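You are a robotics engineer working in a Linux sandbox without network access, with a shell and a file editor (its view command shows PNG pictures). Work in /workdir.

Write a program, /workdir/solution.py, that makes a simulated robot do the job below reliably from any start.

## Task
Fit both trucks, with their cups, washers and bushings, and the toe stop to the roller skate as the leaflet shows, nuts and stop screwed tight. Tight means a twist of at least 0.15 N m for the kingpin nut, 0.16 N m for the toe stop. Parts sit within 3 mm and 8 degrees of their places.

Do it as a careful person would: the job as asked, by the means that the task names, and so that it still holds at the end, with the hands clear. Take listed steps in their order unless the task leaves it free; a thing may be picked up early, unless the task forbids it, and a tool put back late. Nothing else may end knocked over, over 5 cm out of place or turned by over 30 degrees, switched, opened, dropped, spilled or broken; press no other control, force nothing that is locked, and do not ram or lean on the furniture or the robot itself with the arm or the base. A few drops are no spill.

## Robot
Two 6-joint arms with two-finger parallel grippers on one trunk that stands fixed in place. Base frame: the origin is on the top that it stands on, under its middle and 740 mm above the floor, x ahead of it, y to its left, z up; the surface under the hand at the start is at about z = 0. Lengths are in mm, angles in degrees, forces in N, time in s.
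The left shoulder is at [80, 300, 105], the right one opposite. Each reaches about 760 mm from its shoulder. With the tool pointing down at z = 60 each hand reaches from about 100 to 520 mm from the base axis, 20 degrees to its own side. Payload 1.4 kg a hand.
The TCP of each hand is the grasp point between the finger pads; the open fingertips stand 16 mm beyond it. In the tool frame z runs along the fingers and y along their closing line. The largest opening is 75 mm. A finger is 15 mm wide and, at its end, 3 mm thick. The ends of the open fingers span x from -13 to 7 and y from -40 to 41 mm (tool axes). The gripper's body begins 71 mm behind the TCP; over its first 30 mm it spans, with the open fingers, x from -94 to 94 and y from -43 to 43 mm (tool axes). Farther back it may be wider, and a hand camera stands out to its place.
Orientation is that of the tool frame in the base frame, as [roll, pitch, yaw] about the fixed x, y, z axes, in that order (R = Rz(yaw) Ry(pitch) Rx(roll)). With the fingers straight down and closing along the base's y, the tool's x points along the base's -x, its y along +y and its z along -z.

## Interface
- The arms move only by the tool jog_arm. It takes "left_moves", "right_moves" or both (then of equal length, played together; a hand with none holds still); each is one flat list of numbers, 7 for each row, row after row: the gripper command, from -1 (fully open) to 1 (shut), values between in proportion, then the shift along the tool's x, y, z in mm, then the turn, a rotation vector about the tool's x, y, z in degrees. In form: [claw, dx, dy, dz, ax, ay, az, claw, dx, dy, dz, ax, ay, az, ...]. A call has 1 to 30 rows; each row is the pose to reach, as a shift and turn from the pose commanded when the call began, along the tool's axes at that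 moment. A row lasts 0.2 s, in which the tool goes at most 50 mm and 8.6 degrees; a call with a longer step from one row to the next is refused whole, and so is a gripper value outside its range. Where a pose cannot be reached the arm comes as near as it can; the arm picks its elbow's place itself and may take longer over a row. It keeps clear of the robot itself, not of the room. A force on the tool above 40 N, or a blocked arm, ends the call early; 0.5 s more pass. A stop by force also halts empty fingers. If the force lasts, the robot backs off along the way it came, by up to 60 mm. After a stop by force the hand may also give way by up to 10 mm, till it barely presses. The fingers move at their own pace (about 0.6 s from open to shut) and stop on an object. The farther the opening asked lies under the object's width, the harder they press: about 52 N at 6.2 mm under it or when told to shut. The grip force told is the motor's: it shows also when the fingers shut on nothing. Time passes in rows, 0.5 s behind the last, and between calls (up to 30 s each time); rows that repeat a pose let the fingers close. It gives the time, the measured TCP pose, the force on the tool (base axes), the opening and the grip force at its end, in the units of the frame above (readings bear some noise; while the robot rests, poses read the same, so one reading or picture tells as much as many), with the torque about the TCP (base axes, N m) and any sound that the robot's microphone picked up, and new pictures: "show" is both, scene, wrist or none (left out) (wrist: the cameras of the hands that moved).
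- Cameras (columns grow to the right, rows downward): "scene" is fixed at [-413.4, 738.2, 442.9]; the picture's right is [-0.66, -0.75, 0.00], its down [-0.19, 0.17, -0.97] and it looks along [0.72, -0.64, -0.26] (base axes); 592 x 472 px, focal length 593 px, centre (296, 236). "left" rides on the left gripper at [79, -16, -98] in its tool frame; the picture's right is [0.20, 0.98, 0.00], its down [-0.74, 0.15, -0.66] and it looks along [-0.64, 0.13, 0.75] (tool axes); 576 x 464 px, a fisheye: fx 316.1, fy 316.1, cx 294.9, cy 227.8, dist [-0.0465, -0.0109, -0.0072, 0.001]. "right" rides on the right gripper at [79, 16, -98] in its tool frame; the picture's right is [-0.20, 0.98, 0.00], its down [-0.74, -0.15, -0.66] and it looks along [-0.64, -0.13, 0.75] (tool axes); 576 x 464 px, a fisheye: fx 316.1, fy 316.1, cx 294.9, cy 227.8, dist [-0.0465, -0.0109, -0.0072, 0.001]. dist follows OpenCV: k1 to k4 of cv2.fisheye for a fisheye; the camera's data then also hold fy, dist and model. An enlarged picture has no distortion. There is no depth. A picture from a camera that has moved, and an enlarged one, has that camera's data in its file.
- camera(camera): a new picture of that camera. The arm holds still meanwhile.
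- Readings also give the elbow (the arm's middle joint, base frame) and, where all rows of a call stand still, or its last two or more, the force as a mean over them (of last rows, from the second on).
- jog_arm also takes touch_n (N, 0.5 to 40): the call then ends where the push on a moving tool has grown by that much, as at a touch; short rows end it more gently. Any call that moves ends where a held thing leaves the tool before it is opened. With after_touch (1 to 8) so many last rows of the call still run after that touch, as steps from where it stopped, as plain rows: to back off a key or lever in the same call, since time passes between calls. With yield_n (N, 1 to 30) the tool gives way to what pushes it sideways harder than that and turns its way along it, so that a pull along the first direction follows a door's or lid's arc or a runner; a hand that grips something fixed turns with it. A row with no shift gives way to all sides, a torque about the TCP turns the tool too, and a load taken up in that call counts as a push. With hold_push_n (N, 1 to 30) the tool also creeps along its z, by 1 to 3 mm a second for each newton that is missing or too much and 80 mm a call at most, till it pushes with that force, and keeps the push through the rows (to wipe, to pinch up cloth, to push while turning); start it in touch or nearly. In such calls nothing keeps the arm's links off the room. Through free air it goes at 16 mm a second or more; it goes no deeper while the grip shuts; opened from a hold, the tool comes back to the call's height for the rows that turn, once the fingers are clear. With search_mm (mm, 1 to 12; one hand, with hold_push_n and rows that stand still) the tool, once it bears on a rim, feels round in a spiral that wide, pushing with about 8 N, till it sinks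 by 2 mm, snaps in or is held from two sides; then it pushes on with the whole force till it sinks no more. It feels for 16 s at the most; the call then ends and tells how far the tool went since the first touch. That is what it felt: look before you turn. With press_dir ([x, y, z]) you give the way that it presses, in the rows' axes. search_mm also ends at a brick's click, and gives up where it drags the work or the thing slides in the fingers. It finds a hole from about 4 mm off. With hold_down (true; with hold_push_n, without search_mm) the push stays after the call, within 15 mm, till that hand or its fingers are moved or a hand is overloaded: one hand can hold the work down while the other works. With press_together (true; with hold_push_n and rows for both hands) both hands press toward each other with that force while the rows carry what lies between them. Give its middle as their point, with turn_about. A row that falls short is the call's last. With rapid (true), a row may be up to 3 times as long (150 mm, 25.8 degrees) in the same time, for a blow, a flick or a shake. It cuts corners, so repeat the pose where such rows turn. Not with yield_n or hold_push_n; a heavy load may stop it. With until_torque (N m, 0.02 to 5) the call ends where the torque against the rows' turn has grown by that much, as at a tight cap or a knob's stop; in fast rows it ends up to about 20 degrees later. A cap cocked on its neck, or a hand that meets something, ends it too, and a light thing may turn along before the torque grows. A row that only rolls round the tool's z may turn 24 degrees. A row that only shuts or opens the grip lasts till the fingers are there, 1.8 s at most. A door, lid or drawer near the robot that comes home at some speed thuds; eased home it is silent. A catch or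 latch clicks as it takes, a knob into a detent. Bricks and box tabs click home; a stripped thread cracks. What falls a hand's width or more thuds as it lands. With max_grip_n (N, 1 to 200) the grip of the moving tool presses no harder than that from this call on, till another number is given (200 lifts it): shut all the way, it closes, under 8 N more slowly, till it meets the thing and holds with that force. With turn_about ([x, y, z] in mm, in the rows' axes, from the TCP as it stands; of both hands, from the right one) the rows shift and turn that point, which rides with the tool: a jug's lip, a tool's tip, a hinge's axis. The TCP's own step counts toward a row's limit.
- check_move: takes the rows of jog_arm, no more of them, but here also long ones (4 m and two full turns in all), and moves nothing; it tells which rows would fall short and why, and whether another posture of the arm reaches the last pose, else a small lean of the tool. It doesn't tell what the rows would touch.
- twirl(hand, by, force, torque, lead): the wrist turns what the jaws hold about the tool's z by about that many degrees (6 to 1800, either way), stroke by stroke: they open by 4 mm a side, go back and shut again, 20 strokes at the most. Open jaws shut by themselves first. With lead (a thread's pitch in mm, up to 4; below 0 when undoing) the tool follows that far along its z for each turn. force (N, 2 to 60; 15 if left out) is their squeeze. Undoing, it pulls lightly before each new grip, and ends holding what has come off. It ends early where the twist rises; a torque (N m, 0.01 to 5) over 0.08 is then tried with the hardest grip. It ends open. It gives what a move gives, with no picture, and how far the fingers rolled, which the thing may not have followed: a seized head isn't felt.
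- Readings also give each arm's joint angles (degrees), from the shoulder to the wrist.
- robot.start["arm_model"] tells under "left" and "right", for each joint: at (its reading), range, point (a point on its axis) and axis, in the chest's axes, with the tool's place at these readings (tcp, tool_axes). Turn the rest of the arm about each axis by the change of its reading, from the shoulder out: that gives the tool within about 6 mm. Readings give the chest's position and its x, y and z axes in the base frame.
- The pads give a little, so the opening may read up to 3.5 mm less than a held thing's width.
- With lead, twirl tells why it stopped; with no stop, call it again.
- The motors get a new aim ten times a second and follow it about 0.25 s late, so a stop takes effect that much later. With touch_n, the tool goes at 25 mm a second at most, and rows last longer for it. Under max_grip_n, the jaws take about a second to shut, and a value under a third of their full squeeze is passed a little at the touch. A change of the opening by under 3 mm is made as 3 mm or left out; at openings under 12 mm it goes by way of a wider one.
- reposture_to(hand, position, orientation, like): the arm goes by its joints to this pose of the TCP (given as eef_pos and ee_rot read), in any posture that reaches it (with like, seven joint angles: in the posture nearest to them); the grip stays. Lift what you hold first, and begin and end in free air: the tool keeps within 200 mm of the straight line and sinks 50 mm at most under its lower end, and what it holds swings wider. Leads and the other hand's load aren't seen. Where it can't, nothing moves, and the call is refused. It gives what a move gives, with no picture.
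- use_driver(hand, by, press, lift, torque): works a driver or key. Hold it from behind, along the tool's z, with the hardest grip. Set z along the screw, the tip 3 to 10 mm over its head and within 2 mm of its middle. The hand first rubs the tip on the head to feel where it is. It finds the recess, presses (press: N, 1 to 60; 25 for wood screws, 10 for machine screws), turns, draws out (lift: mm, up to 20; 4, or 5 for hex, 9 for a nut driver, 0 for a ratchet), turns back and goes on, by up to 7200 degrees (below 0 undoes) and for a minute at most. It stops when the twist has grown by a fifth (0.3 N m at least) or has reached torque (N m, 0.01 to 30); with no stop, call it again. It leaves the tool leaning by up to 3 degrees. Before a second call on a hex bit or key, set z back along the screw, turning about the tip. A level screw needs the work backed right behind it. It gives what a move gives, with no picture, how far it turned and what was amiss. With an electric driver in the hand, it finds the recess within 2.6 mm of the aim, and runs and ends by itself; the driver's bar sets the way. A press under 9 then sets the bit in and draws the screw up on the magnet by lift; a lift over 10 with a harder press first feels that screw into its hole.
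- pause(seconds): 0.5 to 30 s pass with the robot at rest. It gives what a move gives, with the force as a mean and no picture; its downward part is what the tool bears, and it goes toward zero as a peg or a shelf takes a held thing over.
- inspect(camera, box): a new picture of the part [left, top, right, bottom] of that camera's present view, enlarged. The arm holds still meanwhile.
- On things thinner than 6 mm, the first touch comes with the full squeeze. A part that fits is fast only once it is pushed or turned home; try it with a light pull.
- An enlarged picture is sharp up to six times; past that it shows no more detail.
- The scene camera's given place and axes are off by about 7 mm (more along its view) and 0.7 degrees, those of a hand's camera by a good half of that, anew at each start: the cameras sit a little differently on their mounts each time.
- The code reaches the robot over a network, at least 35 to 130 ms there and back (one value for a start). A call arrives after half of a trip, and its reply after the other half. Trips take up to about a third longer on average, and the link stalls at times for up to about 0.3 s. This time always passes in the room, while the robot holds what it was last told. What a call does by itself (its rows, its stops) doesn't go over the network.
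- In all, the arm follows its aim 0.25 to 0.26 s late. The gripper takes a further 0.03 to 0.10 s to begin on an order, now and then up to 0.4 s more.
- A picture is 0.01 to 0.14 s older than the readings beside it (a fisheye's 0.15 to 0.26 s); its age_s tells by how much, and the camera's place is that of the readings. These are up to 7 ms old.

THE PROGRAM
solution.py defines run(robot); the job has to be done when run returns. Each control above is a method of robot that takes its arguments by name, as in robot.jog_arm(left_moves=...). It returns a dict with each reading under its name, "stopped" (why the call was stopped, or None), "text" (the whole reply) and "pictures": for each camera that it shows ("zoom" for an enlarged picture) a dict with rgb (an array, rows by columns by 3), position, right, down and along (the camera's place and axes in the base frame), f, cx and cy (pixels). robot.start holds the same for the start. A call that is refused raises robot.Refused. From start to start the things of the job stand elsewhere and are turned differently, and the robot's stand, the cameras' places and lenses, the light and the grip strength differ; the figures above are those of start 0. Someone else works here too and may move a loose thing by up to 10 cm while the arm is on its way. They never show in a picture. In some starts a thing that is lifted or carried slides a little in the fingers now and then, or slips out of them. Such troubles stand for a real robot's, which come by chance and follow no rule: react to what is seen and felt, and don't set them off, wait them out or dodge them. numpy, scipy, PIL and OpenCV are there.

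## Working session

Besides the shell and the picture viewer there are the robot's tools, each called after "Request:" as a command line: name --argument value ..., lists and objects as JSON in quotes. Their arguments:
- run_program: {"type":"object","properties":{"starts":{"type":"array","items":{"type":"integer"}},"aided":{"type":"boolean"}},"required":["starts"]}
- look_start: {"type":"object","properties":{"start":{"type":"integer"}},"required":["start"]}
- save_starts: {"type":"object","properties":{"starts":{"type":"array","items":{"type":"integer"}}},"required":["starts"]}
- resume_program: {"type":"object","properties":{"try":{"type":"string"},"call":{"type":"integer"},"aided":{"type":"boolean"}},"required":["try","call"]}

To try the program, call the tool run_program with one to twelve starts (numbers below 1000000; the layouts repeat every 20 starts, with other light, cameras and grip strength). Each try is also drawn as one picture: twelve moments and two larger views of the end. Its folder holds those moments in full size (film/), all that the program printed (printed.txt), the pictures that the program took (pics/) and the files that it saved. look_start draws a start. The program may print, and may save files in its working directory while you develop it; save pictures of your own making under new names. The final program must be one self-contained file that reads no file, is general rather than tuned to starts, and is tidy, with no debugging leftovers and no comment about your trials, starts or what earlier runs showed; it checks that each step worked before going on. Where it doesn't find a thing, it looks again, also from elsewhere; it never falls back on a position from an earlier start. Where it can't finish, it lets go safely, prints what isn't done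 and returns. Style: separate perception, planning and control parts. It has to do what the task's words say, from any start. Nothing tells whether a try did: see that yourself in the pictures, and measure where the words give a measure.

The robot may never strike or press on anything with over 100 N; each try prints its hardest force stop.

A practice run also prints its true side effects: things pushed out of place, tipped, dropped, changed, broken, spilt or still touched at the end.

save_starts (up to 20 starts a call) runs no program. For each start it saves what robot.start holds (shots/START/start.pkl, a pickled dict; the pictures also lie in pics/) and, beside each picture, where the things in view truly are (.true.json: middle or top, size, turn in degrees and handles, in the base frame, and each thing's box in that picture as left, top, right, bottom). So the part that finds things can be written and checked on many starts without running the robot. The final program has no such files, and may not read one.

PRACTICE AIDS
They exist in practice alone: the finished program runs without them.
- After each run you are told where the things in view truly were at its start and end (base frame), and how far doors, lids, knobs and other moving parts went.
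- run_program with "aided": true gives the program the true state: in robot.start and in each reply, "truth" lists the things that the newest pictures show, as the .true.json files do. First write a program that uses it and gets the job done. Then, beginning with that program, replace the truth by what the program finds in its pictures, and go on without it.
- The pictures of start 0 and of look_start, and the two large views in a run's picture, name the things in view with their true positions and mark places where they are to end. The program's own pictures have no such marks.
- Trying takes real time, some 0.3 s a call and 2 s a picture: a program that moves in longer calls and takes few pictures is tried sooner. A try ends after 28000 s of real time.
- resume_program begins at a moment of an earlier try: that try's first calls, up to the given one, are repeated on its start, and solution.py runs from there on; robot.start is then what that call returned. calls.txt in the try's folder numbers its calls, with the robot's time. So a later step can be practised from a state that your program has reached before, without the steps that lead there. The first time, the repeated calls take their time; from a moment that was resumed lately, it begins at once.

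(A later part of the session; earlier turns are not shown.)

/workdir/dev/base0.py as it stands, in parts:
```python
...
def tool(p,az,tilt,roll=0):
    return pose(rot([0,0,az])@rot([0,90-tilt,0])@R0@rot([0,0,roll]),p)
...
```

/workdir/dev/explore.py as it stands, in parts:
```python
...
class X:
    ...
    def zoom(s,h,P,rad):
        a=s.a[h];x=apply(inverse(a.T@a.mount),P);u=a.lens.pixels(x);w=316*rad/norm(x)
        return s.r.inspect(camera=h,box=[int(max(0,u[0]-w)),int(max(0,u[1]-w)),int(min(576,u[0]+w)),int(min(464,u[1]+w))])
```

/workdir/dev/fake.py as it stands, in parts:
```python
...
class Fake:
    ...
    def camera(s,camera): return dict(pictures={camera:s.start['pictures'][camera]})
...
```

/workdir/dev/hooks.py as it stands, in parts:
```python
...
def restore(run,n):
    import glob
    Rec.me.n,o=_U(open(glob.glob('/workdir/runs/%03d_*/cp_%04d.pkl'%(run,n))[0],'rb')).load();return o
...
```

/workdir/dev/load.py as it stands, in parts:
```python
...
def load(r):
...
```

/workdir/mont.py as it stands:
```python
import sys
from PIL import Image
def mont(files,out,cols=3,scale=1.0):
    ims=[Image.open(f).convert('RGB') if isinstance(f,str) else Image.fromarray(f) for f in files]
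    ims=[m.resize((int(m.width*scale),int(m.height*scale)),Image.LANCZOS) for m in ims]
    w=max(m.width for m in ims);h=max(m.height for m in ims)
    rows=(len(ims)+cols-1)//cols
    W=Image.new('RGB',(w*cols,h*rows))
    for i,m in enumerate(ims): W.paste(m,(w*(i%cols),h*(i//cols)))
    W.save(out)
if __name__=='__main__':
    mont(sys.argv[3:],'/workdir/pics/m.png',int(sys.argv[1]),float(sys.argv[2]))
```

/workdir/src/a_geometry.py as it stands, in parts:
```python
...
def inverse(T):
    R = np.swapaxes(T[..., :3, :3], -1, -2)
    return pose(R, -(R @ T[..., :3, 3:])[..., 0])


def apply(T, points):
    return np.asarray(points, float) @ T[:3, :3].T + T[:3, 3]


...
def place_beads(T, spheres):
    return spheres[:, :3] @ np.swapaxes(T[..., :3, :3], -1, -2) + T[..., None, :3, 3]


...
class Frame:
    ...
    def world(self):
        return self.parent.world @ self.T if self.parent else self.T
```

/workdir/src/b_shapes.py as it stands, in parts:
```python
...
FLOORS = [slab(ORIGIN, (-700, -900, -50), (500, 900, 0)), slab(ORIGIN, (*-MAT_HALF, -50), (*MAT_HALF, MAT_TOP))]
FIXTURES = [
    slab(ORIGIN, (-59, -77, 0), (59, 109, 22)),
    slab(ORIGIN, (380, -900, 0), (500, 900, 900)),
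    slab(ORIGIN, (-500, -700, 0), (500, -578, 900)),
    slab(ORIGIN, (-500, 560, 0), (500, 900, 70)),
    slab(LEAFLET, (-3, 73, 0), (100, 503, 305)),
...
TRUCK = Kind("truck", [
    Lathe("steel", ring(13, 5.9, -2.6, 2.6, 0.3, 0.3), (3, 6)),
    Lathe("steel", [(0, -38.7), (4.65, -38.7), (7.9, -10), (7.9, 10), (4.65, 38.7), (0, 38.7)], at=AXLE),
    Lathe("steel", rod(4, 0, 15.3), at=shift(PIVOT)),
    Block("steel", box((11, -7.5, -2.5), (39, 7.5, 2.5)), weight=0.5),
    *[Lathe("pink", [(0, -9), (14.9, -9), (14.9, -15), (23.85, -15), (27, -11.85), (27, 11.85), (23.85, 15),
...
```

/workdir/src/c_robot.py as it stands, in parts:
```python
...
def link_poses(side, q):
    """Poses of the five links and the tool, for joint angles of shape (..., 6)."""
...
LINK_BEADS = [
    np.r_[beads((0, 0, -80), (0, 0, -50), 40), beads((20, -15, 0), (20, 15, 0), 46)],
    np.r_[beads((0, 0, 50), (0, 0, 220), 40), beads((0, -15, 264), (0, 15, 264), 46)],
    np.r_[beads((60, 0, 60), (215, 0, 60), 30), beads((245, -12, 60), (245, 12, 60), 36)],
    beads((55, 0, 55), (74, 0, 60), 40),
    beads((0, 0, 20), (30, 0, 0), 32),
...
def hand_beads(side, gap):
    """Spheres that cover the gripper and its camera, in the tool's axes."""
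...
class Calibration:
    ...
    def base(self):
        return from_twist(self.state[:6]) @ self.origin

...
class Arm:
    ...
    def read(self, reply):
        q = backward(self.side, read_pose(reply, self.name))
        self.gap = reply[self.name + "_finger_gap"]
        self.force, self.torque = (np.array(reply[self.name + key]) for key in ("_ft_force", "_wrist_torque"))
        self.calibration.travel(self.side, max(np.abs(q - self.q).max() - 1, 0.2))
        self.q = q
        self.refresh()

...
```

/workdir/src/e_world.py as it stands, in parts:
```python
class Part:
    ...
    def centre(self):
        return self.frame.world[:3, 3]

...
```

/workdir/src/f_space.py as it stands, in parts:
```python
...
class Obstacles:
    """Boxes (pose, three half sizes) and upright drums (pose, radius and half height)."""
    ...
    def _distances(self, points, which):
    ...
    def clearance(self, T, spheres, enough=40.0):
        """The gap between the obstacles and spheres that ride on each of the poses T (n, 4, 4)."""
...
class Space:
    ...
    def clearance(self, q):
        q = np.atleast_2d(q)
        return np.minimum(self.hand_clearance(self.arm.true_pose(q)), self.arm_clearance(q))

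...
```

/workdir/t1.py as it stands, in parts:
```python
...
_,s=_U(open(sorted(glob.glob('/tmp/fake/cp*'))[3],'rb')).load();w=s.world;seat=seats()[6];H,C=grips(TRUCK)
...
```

```bash
cd /workdir && cat x2.py dev/hooks.py dev/rec.py mk.sh dev/cp.py dev/fake.py; ls runs; ls runs/008_start2 | head -100 | tr '\n' ' '; ls runs/008_start2/film
```

```text
def trueparts(world,B):
    for t in Rec.me.truth:
        k=NAMES.get(t['name']);c=np.array(t['centre'])-B
        if k and t['tilt'] in (0,1,179,180):
            T=pose(rot(EZ*t['yaw']),c)@shift((-13.5,0,0) if k is TRUCK else (0,0,0))
            if c[2]<60 and all(norm(p.centre-T[:3,3])>8 for p in world.parts): world.parts.append(Part(k,T))
PARK=np.array([-10,0,95,75,90,0.])
class Job:
    def __init__(s,robot):
        s.world=World(robot.start);s.planner=Planner(s.world);s.rig=Rig(robot,s.world,s.planner)
    def look(s,arm,t,el,d):
        q,C=s.planner.viewpoints(s.planner.space(arm,other=s.world.other(arm).q),np.array(t,float),el,d)
        if not len(q): note('no view',t);return
        s.rig.travel(arm,q[norm(q-arm.q).argmin()]);p=s.rig.picture(arm);s.hand(arm,p);return p
    def hand(s,arm,p):
        T=arm.tool.T;sd=np.sqrt(np.diag(arm.tool.cov));ok=s.world.find_hand(arm,p);snap('hand');note('hand',arm.name,ok,'%.2f'%Fit.last.outlines[0].hits.mean(),to_twist(inverse(T)@arm.tool.T),sd)
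    def park(s,arm):
        if norm(arm.q-PARK)>5: s.rig.travel(arm,PARK)
    def pick(s,seat):
        w,pl,rig=s.world,s.planner,s.rig;best=(np.inf,);held,_=grips(seat.kind)
        for arm in w.arms:
            cache={}
            def onward(i):
                if i not in cache: cache[i]=pl.placing(arm,held[i],seat)[0]
                return cache[i]
            for part in w.parts:
                if part.kind is seat.kind and not part.seat and (part.kind is not TRUCK or part.centre[1]*seat.pose[1,3]>0):
                    r=pl.picking(arm,part,onward)
                    if r[0]<best[0]: best=r+(arm,part)
        cost,T,grip,gap,arm,part=best;part.frame.T=T;note('PICK',seat.name,arm.name,'cost %.1f'%cost,part.centre,'lean %.0f'%angle_between(grip[:3,2],-EZ),gap,arm.solve(T@grip))
        s.park(w.other(arm));rig.travel(arm,arm.solve(raised(T@grip,LIFT)),gap);s.hand(arm,rig.picture(arm));arm.lag=np.zeros(6);rad=85 if part.kind is TRUCK else part.kind.radius+22
        for h in (LIFT,16):
            if h<LIFT:
                for i in range(2): rig.settle(arm,raised(part.frame.T@grip,h));note(' settle',(arm.tool.T-raised(part.frame.T@grip,h))[:3,3],arm.lag)
            part.doubt(3 if part.kind is TRUCK else .5,3 if part.kind is TRUCK else .01,4,.7);sup=w.find_part(part,[rig.close_up(arm,part.centre,rad)],8);snap('part');note(' part %.2f'%sup,*truth_near(part))
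        G=part.frame.T@grip;rig.slide(arm,G,16,0);note(' down',(arm.tool.T-G)[:3,3],arm.force)
        rig.grip(arm,0,max_grip_n=GRIP[part.kind]);part.attach(arm.tool);arm.held=part;note(' gap',arm.gap,(arm.tool.T-G)[:3,3]);part.frame.T[1,3]=0
        rig.slide(arm,G,0,LIFT,8);note(' gap',arm.gap)
        return arm,part
    def measure(s,arm,part,seat,first):
        w,rig=s.world,s.rig;c=(part.centre+[*seat.pose[:2,3],203])/2+EZ*6;R=block_diag(*[part.frame.T[:3,:3]]*2)
        part.frame.expect(part.frame.T,R.T@np.diag(np.square([3,6,3,2,1,2]))@R);T0=part.frame.T;E=[a.tool.T for a in w.arms]
        sup=w.find_at_skate(part,{a:rig.close_up(a,c,70 if part.kind is TRUCK else 48) for a in (arm,w.other(arm))},6 if first else 0);snap('sk')
        note(' seen',np.array(sup),np.array([Fit.last.support(w.skate,v) for v in (0,1)]),'inhand',R@to_twist(inverse(T0)@part.frame.T),'tools',*[(a.tool.T-e)[:3,3] for a,e in zip(w.arms,E)]);note('   ',part.centre-seat.pose[:3,3],part.axis[:2]/DEG,*(truth_near(part) or [0]))
    def target(s,part,seat,P):
        if part.kind is TRUCK: return seat.pose@inverse(part.frame.T)
        return pose(rot_onto((P@part.frame.T)[:3,2],EZ)@(P@part.frame.T)[:3,:3],seat.pose[:3,3])@inverse(part.frame.T)
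    def align(s,arm,part,seat):
        w,pl,rig=s.world,s.planner,s.rig;o=w.other(arm)
        cost,S=pl.placing(arm,inverse(part.frame.T),seat,3);note('PLACE',cost);P=S@inverse(part.frame.T)
        rig.travel(arm,arm.solve(raised(P,seat.entry+22)));arm.lag=np.zeros(6);rig.settle(arm,raised(P,seat.entry+10))
        post=arm.solve(np.array([raised(P,h) for h in (seat.release,seat.entry+22)]));spots=np.array([seat.at(seat.entry)[:3,3]+8*heading(a)+EZ*z for a in (0,90,180,270) for z in (-12,0)])
        q=pl.watching(o,post,[x for x in w.scene() if o.tool not in x[1].chain()],spots,spots.mean(0)-arm.camera.world[:3,3]);rig.travel(o,q,75)
        for i in range(5):
            s.measure(arm,part,seat,i==0);P=s.target(part,seat,P)
            if i>1 and norm((part.centre-seat.pose[:3,3])[:2])<.35: break
            rig.settle(arm,raised(P,seat.entry+3));note(' settle',(arm.tool.T-raised(P,seat.entry+3))[:3,3],arm.lag)
        return P
    def state(s,arm,part,seat,tag): note(' ',tag,part.centre-seat.pose[:3,3],'F',arm.force,'M',arm.torque,'gap',arm.gap)
    def place(s,arm,part,seat):
        w,rig=s.world,s.rig;P=s.align(arm,part,seat);h=seat.entry+3
        if part.kind is TRUCK:
            rig.slide(arm,P,h,16,3);h=16;s.measure(arm,part,seat,False);P=s.target(part,seat,P)
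        low=seat.release-(2 if seat.release<1 else 0)
        rig.slide(arm,P,h,low,2);s.state(arm,part,seat,'low');s.measure(arm,part,seat,False)
        if part.kind is CUP:
            for k in range(2): rig.slide(arm,P,low,low-3,2);low-=3;s.state(arm,part,seat,'push')
            s.measure(arm,part,seat,False);rig.slide(arm,P,low,0,2);low=0
        rig.grip(arm,2*part.kind.radius+7);part.attach(None);arm.held=None;part.seat=seat;part.frame.T=seat.pose.copy()
        rig.slide(arm,P,low,seat.entry+22,8);s.measure(arm,part,seat,True);checkpoint(s)
GRIP={CUP:25,WASHER:25,BUSHING:20,TRUCK:200,NUT:25,STOP:25}
def run(robot):
    robot=Rec(robot)
    try:
        B=BOARD[0]=np.array([368,18,0.]);s=Job(robot);w=s.world;w.calibration.origin=shift(-B);trueparts(w,B)
        for a in w.arms:
            a.refresh();a.nominal=a.camera.T;p=Picture(robot.start['pictures'][a.name],a.camera);w.find_mount(a,[p],a.nominal);note('mount',a.camera.T[:3,3]);s.hand(a,p)
        for a in w.arms: s.park(a)
        for a in w.arms:
            g=a.side
            for t,el,d in (((-60,250*g,12),(60,85),(220,260)),((-60,120*g,12),(45,70),(220,280)),((0,0,130),(0,25),(260,330)),((0,30*g,215),(25,40),(170,220))):
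                s.look(a,t,el,d);trueparts(w,B)
                if t[1]==250*g: w.find_mount(a,[s.rig.close_up(a,a.tool.T[:3,3],50)],a.nominal);note('mount',a.camera.T[:3,3]);snap('mount')
            s.park(a)
        note([(p.kind.name,p.centre) for p in w.parts]);checkpoint(s)
        for i in (0,2,4,6):
            seat=seats()[i];s.place(*s.pick(seat),seat)
    except Exception: note(_tb.format_exc())


def _ov(o):
    im=o.picture.rgb.clip(0,255).astype(np.uint8).copy();hits=getattr(o,'hits',np.ones(len(o.uv)))
    for u,a,h,w in zip(o.uv,o.along,hits,o.weight):
        if w>0: cv2.line(im,tuple(((u-a*1.2)*16).astype(int).tolist()),tuple(((u+a*1.2)*16).astype(int).tolist()),(0,255,255) if h>0.3 else (255,0,0),1,cv2.LINE_AA,4)
    return im
_fit0=Fit.__init__
def _fit1(s,*a,**k):
    _fit0(s,*a,**k);Fit.last=s
Fit.__init__=_fit1
def snap(name):
    for i,o in enumerate(Fit.last.outlines): cv2.imwrite('ov_%04d_%s%d.jpg'%(Rec.me.n,name,i),_ov(o)[::-1,::-1,::-1])
class _P(_pk.Pickler):
    def persistent_id(s,o):
        if isinstance(o,Kind): return 'K'+o.name
        if isinstance(o,type) and globals().get(o.__name__) is o and o.__module__==Kind.__module__: return 'C'+o.__name__
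        if isinstance(o,Rec): return 'R'
class _U(_pk.Unpickler):
    def persistent_load(s,i):
        if i=='R': return Rec.me
        return globals()[i[1:]] if i[0]=='C' else {k.name:k for k in (CUP,WASHER,BUSHING,NUT,STOP,TRUCK)}[i[1:]]
def checkpoint(o):
    with open('cp_%04d.pkl'%Rec.me.n,'wb') as f: _P(f).dump((Rec.me.n,o))
def restore(run,n):
    import glob
    Rec.me.n,o=_U(open(glob.glob('/workdir/runs/%03d_*/cp_%04d.pkl'%(run,n))[0],'rb')).load();return o
NAMES={'pivot cup':CUP,'cushion washer':WASHER,'yellow bushing':BUSHING,'kingpin nut':NUT,'toe stop':STOP,'skate truck':TRUCK}
BOARD=[np.zeros(3)]
def truth_near(part):
    c=apply(part.frame.world,(13.5,0,0) if part.kind is TRUCK else (0,0,0));C=[t for t in Rec.me.truth if NAMES.get(t['name']) is part.kind]
    if not C: return None
    t=min(C,key=lambda t:norm(t['centre']-BOARD[0]-c));return 'est',c,'tilt %.1f'%angle_between(part.axis,EZ),'truth',t['centre']-BOARD[0],t['tilt'],t['yaw']


import pickle as _pk, time as _tm, traceback as _tb, os as _os
np.set_printoptions(precision=2,suppress=True,linewidth=200)
_T0=_tm.time()
class Rec:
    me=None
    def __init__(s,robot):
        s._r=robot;s.start=robot.start;s.Refused=robot.Refused;s.n=0;s.f=open('log.pkl','wb');s.t=0;s.truth={};Rec.me=s;s.tag=None;s._put('start',{},robot.start)
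    def _put(s,name,kw,r):
        if isinstance(r,dict):
            s.t=r.get('time_s',s.t);s.truth=r.get('truth',s.truth)
            r=dict(r,pictures={c:dict(p,rgb=cv2.imencode('.png',p['rgb'],[cv2.IMWRITE_PNG_COMPRESSION,1])[1] if KEEP else (p['rgb'].shape,int(p['rgb'].astype(np.int64).sum()))) for c,p in (r.get('pictures') or {}).items()})
        _pk.dump(dict(n=s.n,name=name,kw=kw,r=r,tag=s.tag),s.f);s.f.flush()
    def __getattr__(s,name):
        def call(**kw):
            s.n+=1
            try: r=getattr(s._r,name)(**kw)
            except s.Refused as e:
                s._put(name,kw,str(e));note('REFUSED',name,e);raise
            s._put(name,kw,r);return r
        return call
KEEP=False
def note(*a):
    with open('notes.txt','a') as f: print('[%d %.0fs %.0f]'%(Rec.me.n,Rec.me.t,_tm.time()-_T0),*a,file=f)
cat src/*.py dev/rec.py dev/hooks.py "$@" > solution.py
exec(open('/workdir/env.py').read());exec(open('/workdir/dev/rec.py').read());exec(open('/workdir/dev/hooks.py').read())
class _R: n=0;t=0;truth=[]
Rec.me=_R()
def note(*a): print(*a)
# crude offline stand-in: follows commands exactly, returns a fixed picture
import pickle,os,sys,numpy as np
os.makedirs('/tmp/fake',exist_ok=True);os.chdir('/tmp/fake');os.system('rm -f *')
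exec(compile(open('/workdir/solution.py').read(),'/workdir/solution.py','exec'))
import json,glob
class Fake:
    class Refused(Exception): pass
    def __init__(s,n):
        s.start=pickle.load(open('/workdir/shots/%d/start.pkl'%n,'rb'));T=[]
        for f in glob.glob('/workdir/shots/%d/pics/*.true.json'%n):
            j=json.load(open(f));T+=j if isinstance(j,list) else j['things']
        s.start['truth']=T;s.r=dict(s.start,stopped=None);s.T={h:read_pose(s.r,h) for h in SIDES}
    def jog_arm(s,**k):
        for h in SIDES:
            if h+'_moves' in k:
                R=np.reshape(k[h+'_moves'],(-1,7));P=from_twist(np.r_[np.zeros((1,6)),R[:,[4,5,6,1,2,3]]]);d=to_twist(inverse(P[:-1])@P[1:]);m=3 if k.get('rapid') else 1
                assert norm(d[:,:3]).max()<8.6*m and norm(d[:,3:]).max()<50*m
                T=s.T[h]=s.T[h]@P[-1];s.r.update({h+'_eef_pos':T[:3,3],h+'_ee_rot':Rotation.from_matrix(T[:3,:3]).as_euler('xyz',degrees=True),h+'_finger_gap':max(37.5*(1-R[-1,0]),20),'time_s':s.r['time_s']+.5+.2*len(R)})
        return dict(s.r,pictures={})
    def camera(s,camera): return dict(pictures={camera:s.start['pictures'][camera]})
    def inspect(s,camera,box): return dict(pictures={'zoom':dict(s.start['pictures'][camera],rgb=s.start['pictures'][camera]['rgb']*0)})
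    def pause(s,**k): return dict(s.r,pictures={})
run(Fake(int(sys.argv[1])))
002_start3
003_start2
004_start5
005_start5
006_start2
007_start8
008_start2
calls.txt cp_0022.pkl cp_0060.pkl cp_0091.pkl cp_0125.pkl cp_0163.pkl film film.png log.pkl notes.txt ov_0000_hand0.jpg ov_0004_hand0.jpg ov_0005_mount0.jpg ov_0007_hand0.jpg ov_0009_hand0.jpg ov_0011_hand0.jpg ov_0014_hand0.jpg ov_0015_mount0.jpg ov_0017_hand0.jpg ov_0019_hand0.jpg ov_0021_hand0.jpg ov_0024_hand0.jpg ov_0025_part0.jpg ov_0028_part0.jpg ov_0036_sk0.jpg ov_0036_sk1.jpg ov_0039_sk0.jpg ov_0039_sk1.jpg ov_0042_sk0.jpg ov_0042_sk1.jpg ov_0045_sk0.jpg ov_0045_sk1.jpg ov_0048_sk0.jpg ov_0048_sk1.jpg ov_0051_sk0.jpg ov_0051_sk1.jpg ov_0055_sk0.jpg ov_0055_sk1.jpg ov_0060_sk0.jpg ov_0060_sk1.jpg ov_0063_hand0.jpg ov_0064_part0.jpg ov_0067_part0.jpg ov_0075_sk0.jpg ov_0075_sk1.jpg ov_0078_sk0.jpg ov_0078_sk1.jpg ov_0081_sk0.jpg ov_0081_sk1.jpg ov_0084_sk0.jpg ov_0084_sk1.jpg ov_0087_sk0.jpg ov_0087_sk1.jpg ov_0091_sk0.jpg ov_0091_sk1.jpg ov_0094_hand0.jpg ov_0095_part0.jpg ov_0098_part0.jpg ov_0106_sk0.jpg ov_0106_sk1.jpg ov_0109_sk0.jpg ov_0109_sk1.jpg ov_0112_sk0.jpg ov_0112_sk1.jpg ov_0115_sk0.jpg ov_0115_sk1.jpg ov_0118_sk0.jpg ov_0118_sk1.jpg ov_0121_sk0.jpg ov_0121_sk1.jpg ov_0125_sk0.jpg ov_0125_sk1.jpg ov_0128_hand0.jpg ov_0129_part0.jpg ov_0132_part0.jpg ov_0140_sk0.jpg ov_0140_sk1.jpg ov_0143_sk0.jpg ov_0143_sk1.jpg ov_0146_sk0.jpg ov_0146_sk1.jpg ov_0149_sk0.jpg ov_0149_sk1.jpg ov_0152_sk0.jpg ov_0152_sk1.jpg ov_0156_sk0.jpg ov_0156_sk1.jpg ov_0159_sk0.jpg ov_0159_sk1.jpg ov_0163_sk0.jpg ov_0163_sk1.jpg pics printed.txt solution.py 00_0s.png
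01_18s.png
02_30s.png
03_60s.png
04_83s.png
05_105s.png
06_119s.png
07_142s.png
08_174s.png
09_205s.png
10_231s.png
11_268s.png
```

```bash
cd /workdir && python3 mont.py 3 0.9 runs/008_start2/ov_0128_hand0.jpg runs/008_start2/ov_0129_part0.jpg runs/008_start2/ov_0132_part0.jpg runs/008_start2/film/10_231s.png runs/008_start2/ov_0051_sk0.jpg runs/008_start2/ov_0051_sk1.jpg; sed -n 125,137p runs/008_start2/calls.txt | cut -c1-200; grep -n -A8 "PICK rear truck" runs/008_start2/notes.txt
```

```text
125 205.0 s inspect
126 213.3 s jog_arm
127 216.5 s jog_arm
128 216.6 s camera
129 216.8 s inspect
130 219.4 s jog_arm
131 221.4 s jog_arm
132 221.5 s inspect
133 223.5 s jog_arm
134 224.9 s jog_arm
135 227.0 s jog_arm
136 230.7 s jog_arm
137 232.7 s jog_arm
104:[125 205s 326] PICK rear truck left cost 6.8 [ 45.  221.5  32. ] lean 41 29.8 [ -6.83  -1.36 130.08  14.09  65.9    9.48]
105-[128 216s 335] hand left True 0.79 [ 0.08 -0.24 -0.17 -1.38 -0.37  0.01] [0.3  0.27 0.38 1.3  1.19 0.64]
106-[129 216s 337]  part 0.64 est [ 45.27 235.99  32.42] tilt 1.0 truth [ 45. 235.  32.] 0 90.0
107-[130 219s 338]  settle [0.15 2.62 2.18] [ 0.16  0.23  0.24 -0.34  0.25  0.41]
108-[131 221s 340]  settle [ 0.84 -0.61  1.13] [ 0.04  0.26  0.42 -0.36  0.12 -0.02]
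109-[132 221s 341]  part 0.63 est [ 45.01 236.34  31.8 ] tilt 0.7 truth [ 45. 235.  32.] 0 90.0
110-[133 224s 345]  down [11.43  0.08 13.36] [-0.8 -0.1  5.4]
111-[134 225s 348]  gap 0.0 [13.24  2.84 11.7 ]
112-[135 227s 352]  gap 0.0
```

View /workdir/pics/m.png

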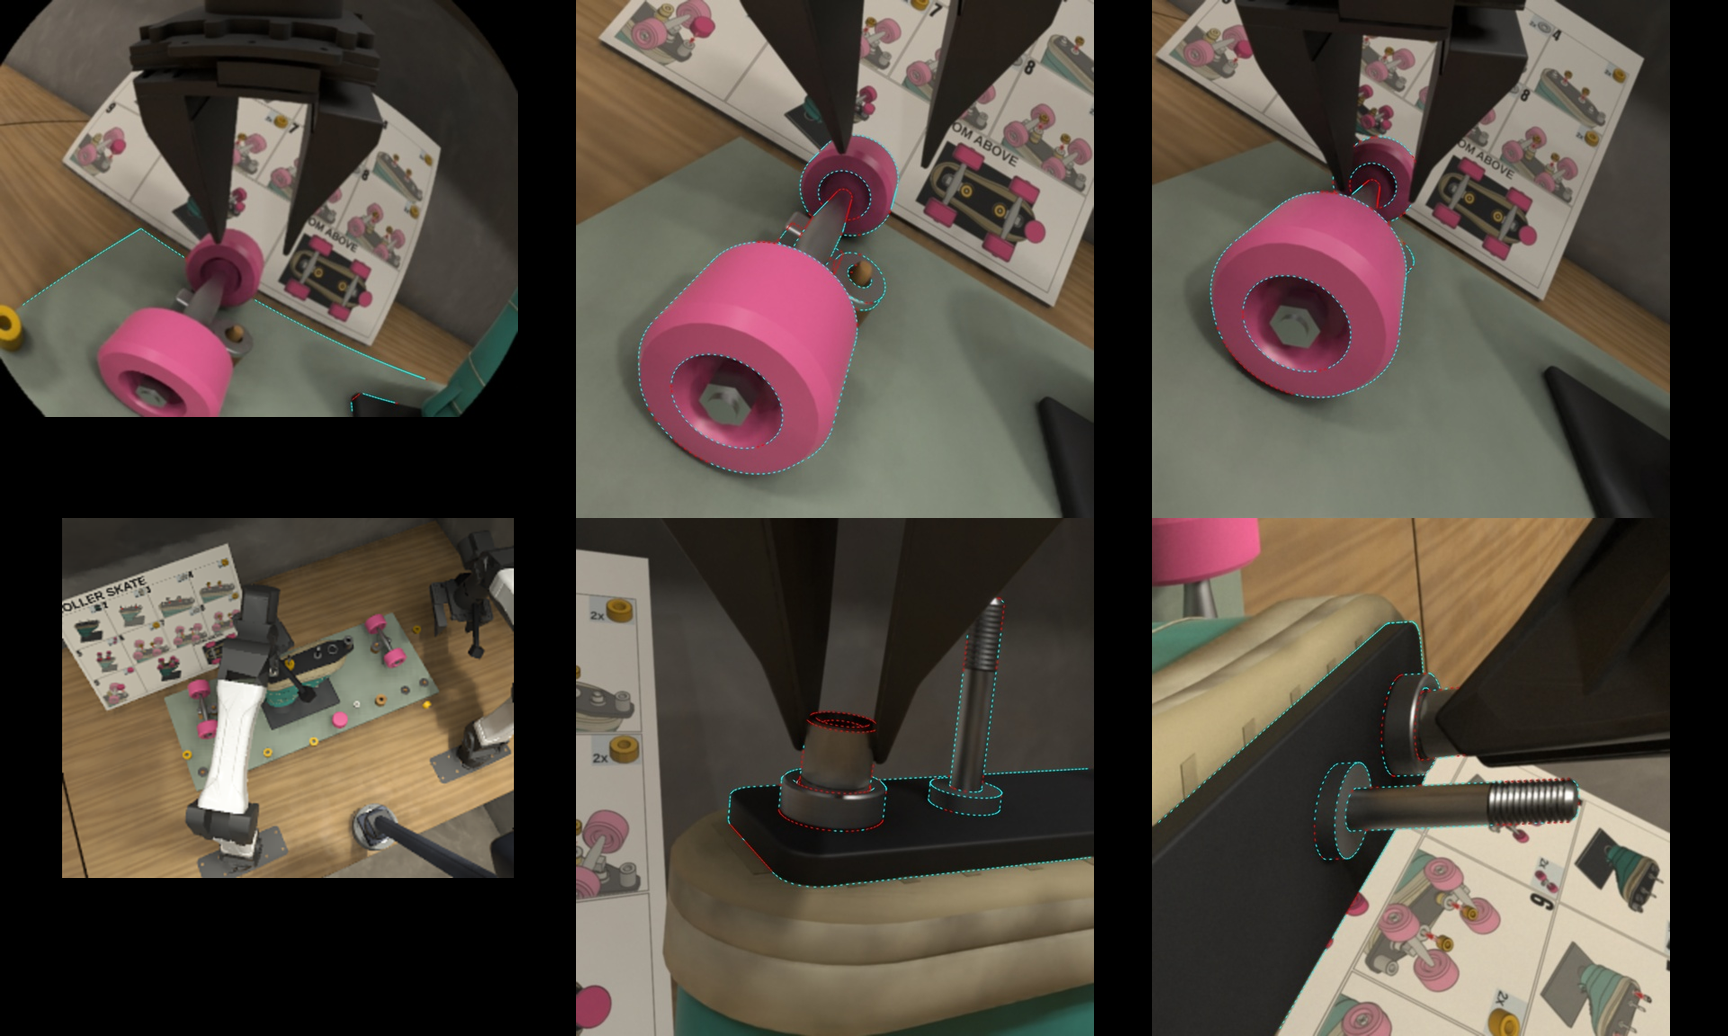

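View /workdir/start0/pics/000_scene.png

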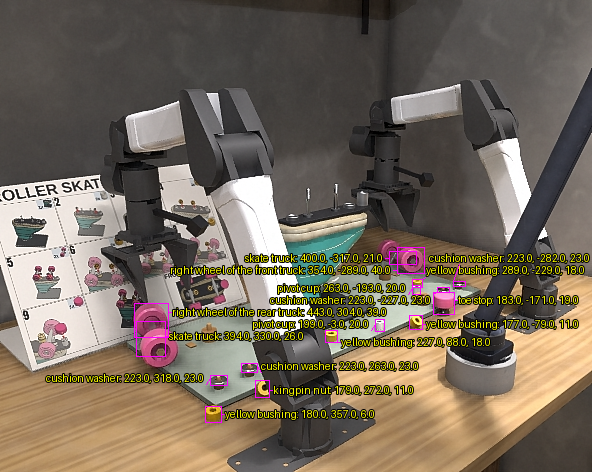

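```bash
cd /workdir && cat dev/load.py env.py; cat > t2.py <<'E'
exec(open('/workdir/dev/cp.py').read())
import pickle
f=open('runs/008_start2/log.pkl','rb');L=[]
while True:
    try:L.append(pickle.load(f))
    except EOFError:break
for n in (131,133,134,135):
    e=L[n];print(n,e['name'],{k:(np.reshape(v,(-1,7)) if 'moves' in k else v) for k,v in e['kw'].items()});print(e['r']['text'][:520].split('right_eef')[0])
E
python3 t2.py
```

```text
import pickle,glob,sys,time,json,os
sys.path.insert(0,'/workdir')
from mont import mont
np.set_printoptions(precision=2,suppress=True,linewidth=200)
class LazyPic(dict):
    def __getitem__(s,k):
        return cv2.imread(dict.__getitem__(s,'file'))[...,::-1].copy() if k=='rgb' else dict.__getitem__(s,k)
def rundir(r): return glob.glob('/workdir/runs/%03d_*'%r)[0] if isinstance(r,int) else r
def load(r):
    d=rundir(r);L=[]
    with open(d+'/log.pkl','rb') as f:
        while True:
            try: L.append(pickle.load(f))
            except EOFError: break
    F={c:sorted(glob.glob(d+'/pics/*_%s.png'%c),key=lambda f:int(os.path.basename(f).split('_')[0])) for c in ('left','right','scene','zoom')}
    for e in L[::-1]:
        if isinstance(e['r'],dict):
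            for c,p in list(e['r']['pictures'].items()): e['r']['pictures'][c]=LazyPic(p,file=F[c].pop() if F[c] else None)
    return L
def campose(p): return pose(Rotation.from_matrix(np.array([p['right'],p['down'],p['along']]).T).as_matrix(),p['position'])
def readpose(r,h): return pose(Rotation.from_euler('xyz',r[h+'_ee_rot'],degrees=True).as_matrix(),r[h+'_eef_pos'])
import glob as _g
for _f in sorted(_g.glob('/workdir/src/*.py'))+['/workdir/dev/viz.py','/workdir/dev/load.py','/workdir/dev/bundle.py']: exec(compile(open(_f).read(),_f,'exec'))
131 jog_arm {'left_moves': array([[ 0.21, -3.64, -2.57, -5.33,  0.91,  0.05,  0.66],
       [ 0.21, -3.64, -2.57, -5.33,  0.91,  0.05,  0.66],
       [ 0.21, -2.34, -4.89, -3.33, -0.03,  0.26, -0.12],
       [ 0.21, -2.34, -4.89, -3.33, -0.03,  0.26, -0.12],
       [ 0.21,  0.25, -2.85,  0.11, -0.03,  0.26, -0.11],
       [ 0.21,  1.97, -1.48,  2.41, -0.03,  0.25, -0.11],
       [ 0.21,  1.97, -1.48,  2.41, -0.03,  0.25, -0.11]])}
time_s: 221.4
left_eef_pos: [408.7, 267.4, 75.2]
left_ee_rot: [-149.0, 32.5, -162.3]
left_ft_force: [-0.5, -0.6, 0.3]
left_wrist_torque: [-0.01, 0.03, -0.04]
left_finger_gap: 31.0
left_grasp_force: 0.0
left_joint angles: [-7.4, -2.7, 0.0, 127.5, 18.2, 64.9, 9.6]
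left_elbow: [67.9, 301.2, 369.2]

133 jog_arm {'left_moves': array([[ 0.21,  3.28,  2.85,  2.56, -0.27,  0.1 ,  0.35],
       [ 0.21,  4.99,  4.21,  4.85, -0.27,  0.1 ,  0.35],
       [ 0.21,  6.71,  5.57,  7.14, -0.27,  0.09,  0.35],
       [ 0.21,  8.42,  6.93,  9.43, -0.27,  0.09,  0.35],
       [ 0.21, 10.14,  8.3 , 11.72, -0.27,  0.09,  0.35]])}
time_s: 223.5
left_eef_pos: [419.0, 268.4, 71.6]
left_ee_rot: [-148.1, 36.0, -161.9]
left_ft_force: [-0.8, -0.1, 5.4]
left_wrist_torque: [0.04, 0.02, 0.02]
left_finger_gap: 30.6
left_grasp_force: 0.0
left_joint angles: [-7.4, -2.3, 0.0, 129.6, 12.1, 64.7, 9.5]
left_elbow: [69.8, 300.9, 369.1]

134 jog_arm {'left_moves': array([[ 1.,  0., -0., -0., -0., -0.,  0.],
       [ 1.,  0., -0., -0., -0., -0.,  0.],
       [ 1.,  0., -0., -0., -0., -0.,  0.]]), 'max_grip_n': 200}
time_s: 224.9
left_eef_pos: [420.8, 271.2, 70.0]
left_ee_rot: [-148.1, 36.5, -161.9]
left_ft_force: [-0.4, 0.1, 2.9]
left_mean force: [0.08, 0.3, 3.02]
left_wrist_torque: [0.02, -0.02, 0.01]
left_finger_gap: 0.0
left_grasp_force: 38.9
left_joint angles: [-7.8, -1.9, 0.0, 129.8, 11.2, 64.6, 9.2]
left_elbow: [70.8, 300.7, 368.9]

135 jog_arm {'left_moves': array([[  1.  ,  -3.96,  -2.91,  -5.14,   0.01,  -0.02,   0.15],
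       [  1.  ,  -7.8 ,  -5.9 , -10.27,   0.01,  -0.01,   0.14],
       [  1.  , -11.64,  -8.9 , -15.41,   0.01,  -0.01,   0.14],
       [  1.  , -15.49, -11.89, -20.55,   0.01,   0.  ,   0.14],
       [  1.  , -19.33, -14.89, -25.7 ,   0.  ,   0.01,   0.14],
       [  1.  , -23.18, -17.89, -30.84,   0.  ,   0.01,   0.13],
       [  1.  , -27.04, -20.89, -35.99,   0.  ,   0.02,   0.13]])}
time_s: 227.0
left_eef_pos: [406.7, 268.2, 101.5]
left_ee_rot: [-149.6, 32.0, -162.8]
left_ft_force: [0.3, 0.0, -0.8]
left_wrist_torque: [-0.02, -0.01, 0.0]
left_finger_gap: 0.0
left_grasp_force: 38.3
left_joint angles: [-7.4, -4.6, 0.0, 122.6, 25.7, 65.2, 9.2]
left_elbow: [59.0, 300.1, 368.0]
```

```bash
cd /workdir && cat t1.py | head -20; cat > t2.py <<'E'
exec(open('/workdir/dev/cp.py').read());exec(open('x2.py').read())
L=load(8);s=restore(8,125);w=s.world;a=w.arms[0]
tr=[p for p in w.parts if p.kind is TRUCK and p.centre[1]>0][0]
for n in (131,133,134):
    a.read(L[n]['r']);T=a.tool.T;print(n,T[:3,3],'cam',a.camera.world[:3,3]);hb=hand_beads(1,a.gap);P=place_beads(T,hb)
    for nm,items in [(p.kind.name,[(p.frame.world@t,h) for t,h in p.kind.bulk]) for p in w.parts]+[('fix',FIXTURES),('floor',FLOORS)]:
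        d=Obstacles(items)._distances(P,slice(None))-hb[:,3:]
        for k in range(d.shape[1]):
            if d[:,k].min()<14: print('  ',nm,k,'%.1f'%d[:,k].min(),hb[d[:,k].argmin()])
    print([ (i,Obstacles(FIXTURES).clearance((w.calibration.base@T)[None],b)) for i,(T,b) in enumerate(zip(link_poses(1,a.q),LINK_BEADS))])
E
python3 t2.py
```

```text
exec(open('dev/cp.py').read());exec(open('x2.py').read())
_,s=_U(open(sorted(glob.glob('/tmp/fake/cp*'))[3],'rb')).load();w=s.world;seat=seats()[6];H,C=grips(TRUCK)
for arm in w.arms:
  sp=s.planner.space(arm,22)
  for i in np.argsort(C)[:16]:
    T=np.array([seat.at(h)@H[i] for h in (0,31,56)]);q=arm.solve(T)
    if slack(q).min()>-15: print(arm.name,'%.0f'%angle_between(H[i][:3,2],-EZ),q[2],slack(q),sp.hand_clearance(T),sp.arm_clearance(q))
131 [ 39.06 250.38  67.84] cam [-83.48 251.01 108.59]
   truck 2 5.9 [ 4.6 17.  14.6  1.5]
   truck 4 11.6 [ 4.6 17.  14.6  1.5]
[(0, array([40.])), (1, array([40.])), (2, array([40.])), (3, array([40.])), (4, array([40.]))]
133 [ 49.45 251.4   63.49] cam [-75.35 252.04  96.71]
   truck 2 5.7 [ 4.6 16.8 14.6  1.5]
   truck 4 8.4 [ 4.6 16.8 14.6  1.5]
[(0, array([40.])), (1, array([40.])), (2, array([40.])), (3, array([40.])), (4, array([40.]))]
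134 [ 51.27 254.15  61.83] cam [-73.8  254.73  94.02]
   truck 2 -1.5 [ 4.6  1.5 14.6  1.5]
[(0, array([40.])), (1, array([40.])), (2, array([40.])), (3, array([40.])), (4, array([40.]))]
```

View /workdir/runs/008_start2/film.png

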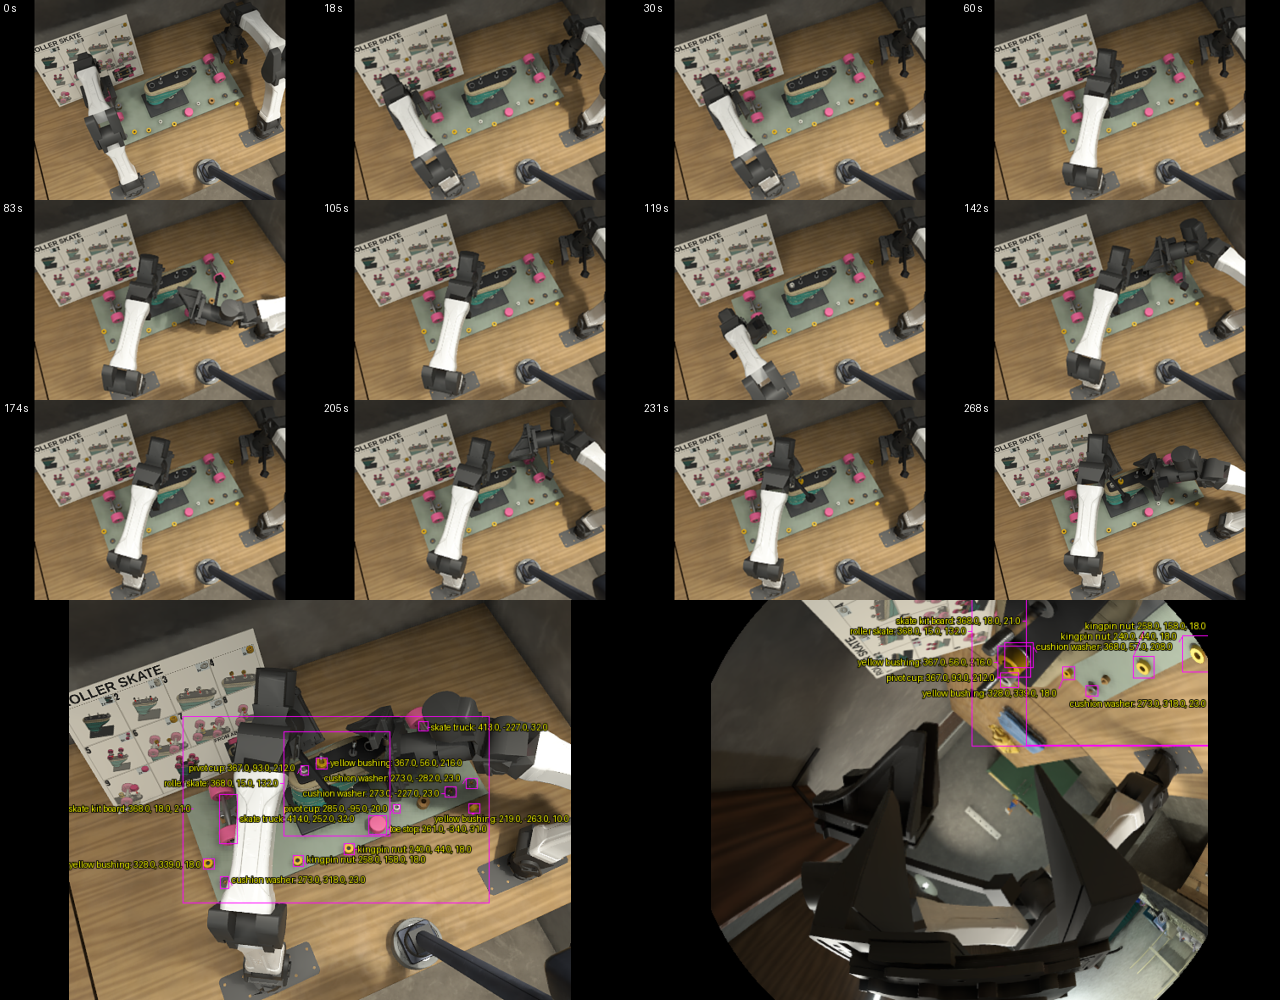

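```bash
cd /workdir && cat > t2.py <<'E'
exec(open('/workdir/dev/cp.py').read());exec(open('x2.py').read())
L=load(8);s=restore(8,125);w=s.world;a=w.arms[0]
tr=[p for p in w.parts if p.kind is TRUCK and p.centre[1]>0][0]
print(tr.frame.world)
for n in (131,133,134):
    a.read(L[n]['r']);T=inverse(tr.frame.world)@a.tool.T
    print(n,apply(T,[(x,sg*a.gap/2,16) for sg in (1,-1) for x in (6,-6.6)]))
print(L[129]['r']['pictures']['zoom']['file'],L[132]['r']['pictures']['zoom']['file'])
ims=[cv2.resize(L[n]['r']['pictures']['zoom']['rgb'][::-1,::-1,::-1][y:y+220,x:x+220],None,fx=4,fy=4,interpolation=cv2.INTER_CUBIC) for n,x,y in ((129,190,140),(132,120,110))]
cv2.imwrite('pics/m.png',(255*(np.hstack(ims)/255.)**.6).astype(np.uint8))
E
python3 t2.py; ls runs/00[2-7]*/pics | grep -c zoom
```

```text
[[  0.   -1.    0.   45. ]
 [  1.    0.    0.  221.5]
 [  0.    0.    1.   32. ]
 [  0.    0.    0.    1. ]]
131 [[35.93  2.04 14.22]
 [38.94 -8.41 20.59]
 [ 7.82  1.92 27.3 ]
 [10.83 -8.53 33.67]]
133 [[ 36.9   -9.67  10.28]
 [ 39.84 -19.72  17.29]
 [  9.07  -8.96  23.  ]
 [ 12.02 -19.    30.01]]
134 [[ 25.77 -11.25  15.  ]
 [ 28.69 -21.24  22.1 ]
 [ 25.77 -11.25  15.  ]
 [ 28.69 -21.24  22.1 ]]
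/workdir/runs/008_start2/pics/155_zoom.png /workdir/runs/008_start2/pics/158_zoom.png
232
```

View /workdir/pics/m.png

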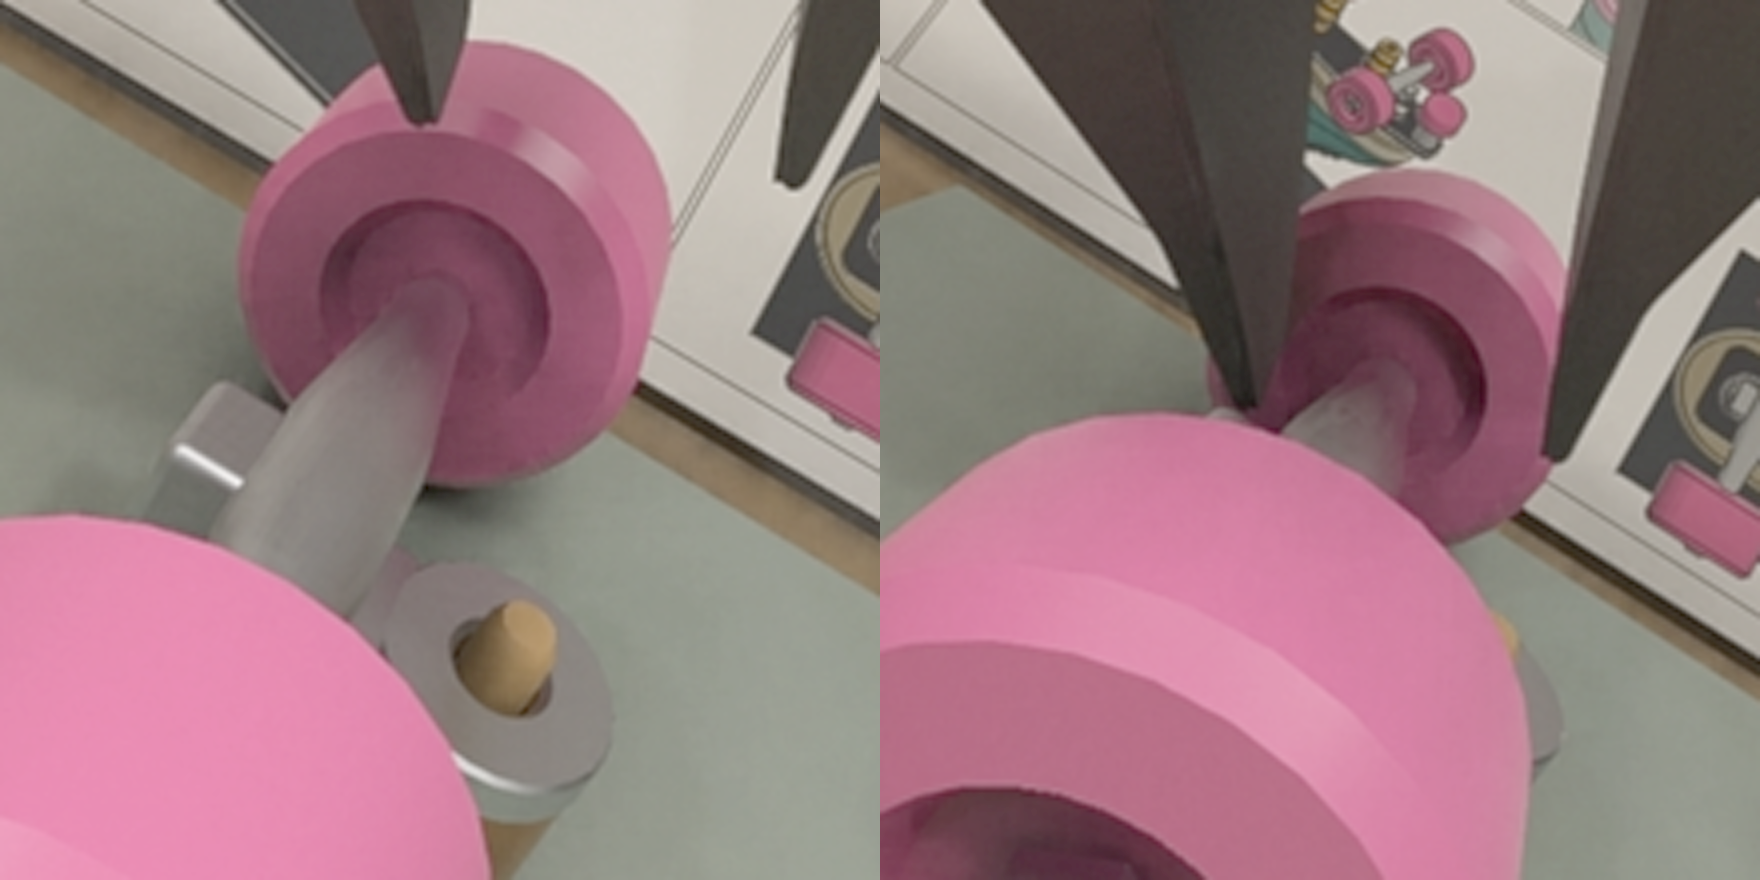

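```bash
cd /workdir && cat > t2.py <<'E'
import cv2,glob,numpy as np
R=[]
for f in sorted(glob.glob('runs/00[2-7]*/pics/*zoom.png')):
    im=cv2.imread(f).astype(float)+8;rg=np.log(im[...,2]/im[...,1]);gb=np.log(im[...,1]/im[...,0]);m=((rg>0.4)&(gb<-0.1)).mean()
    if m>0.07:R.append(f)
print(len(R))
ims=[]
for f in R:
    im=cv2.resize(cv2.imread(f)[::-1,::-1],(250,250));cv2.putText(im,f[5:8]+'/'+f.split('/')[-1][:3],(3,16),0,.6,(0,255,255),2);ims.append(im)
while len(ims)%7:ims.append(ims[0]*0)
cv2.imwrite('pics/m.png',np.vstack([np.hstack(ims[i:i+7]) for i in range(0,len(ims),7)]))
E
python3 t2.py; cat dev/viz.py dev/bundle.py
```

```text
12
def overlay(o,scale=1):
    im=cv2.resize(o.picture.rgb.clip(0,255).astype(np.uint8),None,fx=scale,fy=scale,interpolation=cv2.INTER_CUBIC)
    hits=getattr(o,'hits',np.ones(len(o.uv)))
    for u,a,h,w in zip(o.uv,o.along,hits,o.weight):
        if w==0: continue
        p=(u+0.5)*scale-0.5
        cv2.line(im,tuple(((p-a*1.2*scale)*16).astype(int).tolist()),tuple(((p+a*1.2*scale)*16).astype(int).tolist()),(0,255,255) if h>0.3 else (255,0,0),1,cv2.LINE_AA,4)
    return im
def rectify(pic,T,xr,yr,ppm=8,grid=5,gamma=1):
    xs=np.arange(xr[0],xr[1],1/ppm);ys=np.arange(yr[1],yr[0],-1/ppm);G=np.stack(np.broadcast_arrays(xs[None],ys[:,None],0.),-1)
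    im=((pic.sample(pic.project(apply(T,G))).clip(0,255)/255)**gamma*255).astype(np.uint8);o=im.copy()
    for x in range(-(-xr[0]//grid)*grid,xr[1],grid):
        u=int((x-xr[0])*ppm);cv2.line(o,(u,0),(u,9999),(255,0,0) if x==0 else (0,90,255),1)
        if x%(2*grid)==0: cv2.putText(im,str(x),(u+2,12),0,.4,(255,0,0),1);cv2.putText(o,str(x),(u+2,12),0,.4,(255,0,0),1)
    for y in range(-(-yr[0]//grid)*grid,yr[1],grid):
        v=int((yr[1]-y)*ppm);cv2.line(o,(0,v),(9999,v),(255,0,0) if y==0 else (0,90,255),1)
        if y%(2*grid)==0: cv2.putText(im,str(y),(2,v-2),0,.4,(255,0,0),1);cv2.putText(o,str(y),(2,v-2),0,.4,(255,0,0),1)
    return (im*.65+o*.35).astype(np.uint8)
from scipy.spatial import cKDTree
def bundle(views,build,P,free,sched,spacing=5,sig=3.0,verbose=True):
    """views: list of (picture,[frames],extra); build(P)-> function(view)->scene"""
    frames=[]
    for v in views:
        for f in v[1]:
            if f not in frames: frames.append(f)
    k=len(free);n=k+6*len(frames);P0=dict(P)
    for reach,blurs in sched:
        mk=build(P);pert=[build({**P,a:P[a]+1e-3}) for a in free];D=[]
        for v in views:
            o=Outline(v[0],mk(v),spacing)
            if len(o.uv)<3: o.hits=np.zeros(len(o.uv));D.append((o,None,None,None,None));continue
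            Js=np.zeros((len(o.uv),k));eye=v[0].camera.world[:3,3]
            for j,m in enumerate(pert):
                for idx,((s0,_,T0),(s1,_,T1)) in enumerate(zip(o.solids,solids_of(m(v)))):
                    g=lambda s:s.profile if isinstance(s,Lathe) else s.corners
                    rows=np.flatnonzero(o.owner==idx)
                    if not len(rows) or (np.array_equal(g(s0),g(s1)) and np.array_equal(T0,T1)): continue
                    loc=(eye-T1[:3,3])@T1[:3,:3];ed=s1.edges(loc,spacing*norm(loc-s1.middle)/v[0].focal[0])
                    Q=apply(T1,np.concatenate([e[0] for e in ed]));d,i=cKDTree(Q).query(o.points[rows])
                    Js[rows,j]=np.where(d<0.02,((Q[i]-o.points[rows])*o.gain[rows]).sum(1)/1e-3,0)
            cols=np.r_[np.arange(k),np.concatenate([k+6*frames.index(f)+np.arange(6) for f in v[1]]) if v[1] else []].astype(int)
            D.append((o,np.hstack([Js]+([o.jacobian(v[1])] if v[1] else [])),cols)+o.search(reach))
        K=np.zeros((n,n));K[:k,:k]=np.eye(k)/sig**2
        for i,f in enumerate(frames): K[k+6*i:k+6*i+6,k+6*i:k+6*i+6]=np.linalg.inv(f.cov)
        st=np.concatenate([[P[a]-P0[a] for a in free]]+[to_twist(inverse(f.prior)@f.T) for f in frames]);x=np.zeros(n)
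        for blur in blurs:
            H=K.copy();g=-K@(x+st)
            for o,J,cols,off,mer in D:
                if J is None: continue
                miss=off-(J@x[cols])[:,None];pull=mer*np.exp(-.5*(miss/blur)**2);tot=pull.sum(1);tr=.5*o.weight/(tot+.3)/blur**2
                o.H=(J.T*(tr*tot))@J
                H[np.ix_(cols,cols)]+=o.H;g[cols]+=(tr*(pull*miss).sum(1))@J;o.hits=(mer*np.exp(-.5*(miss/1.3)**2)).max(1)
            x+=np.linalg.solve(H,g)
        for j,a in enumerate(free): P[a]+=x[j]
        for i,f in enumerate(frames): f.T=f.T@from_twist(x[k+6*i:k+6*i+6])
    sd=np.sqrt(np.diag(np.linalg.inv(H)))
    if verbose: print(' '.join('%s=%.2f(%.2f)'%(a,P[a],sd[j]) for j,a in enumerate(free)),'| support %.3f'%np.mean(np.concatenate([d[0].hits for d in D])))
    return [d[0] for d in D]
```

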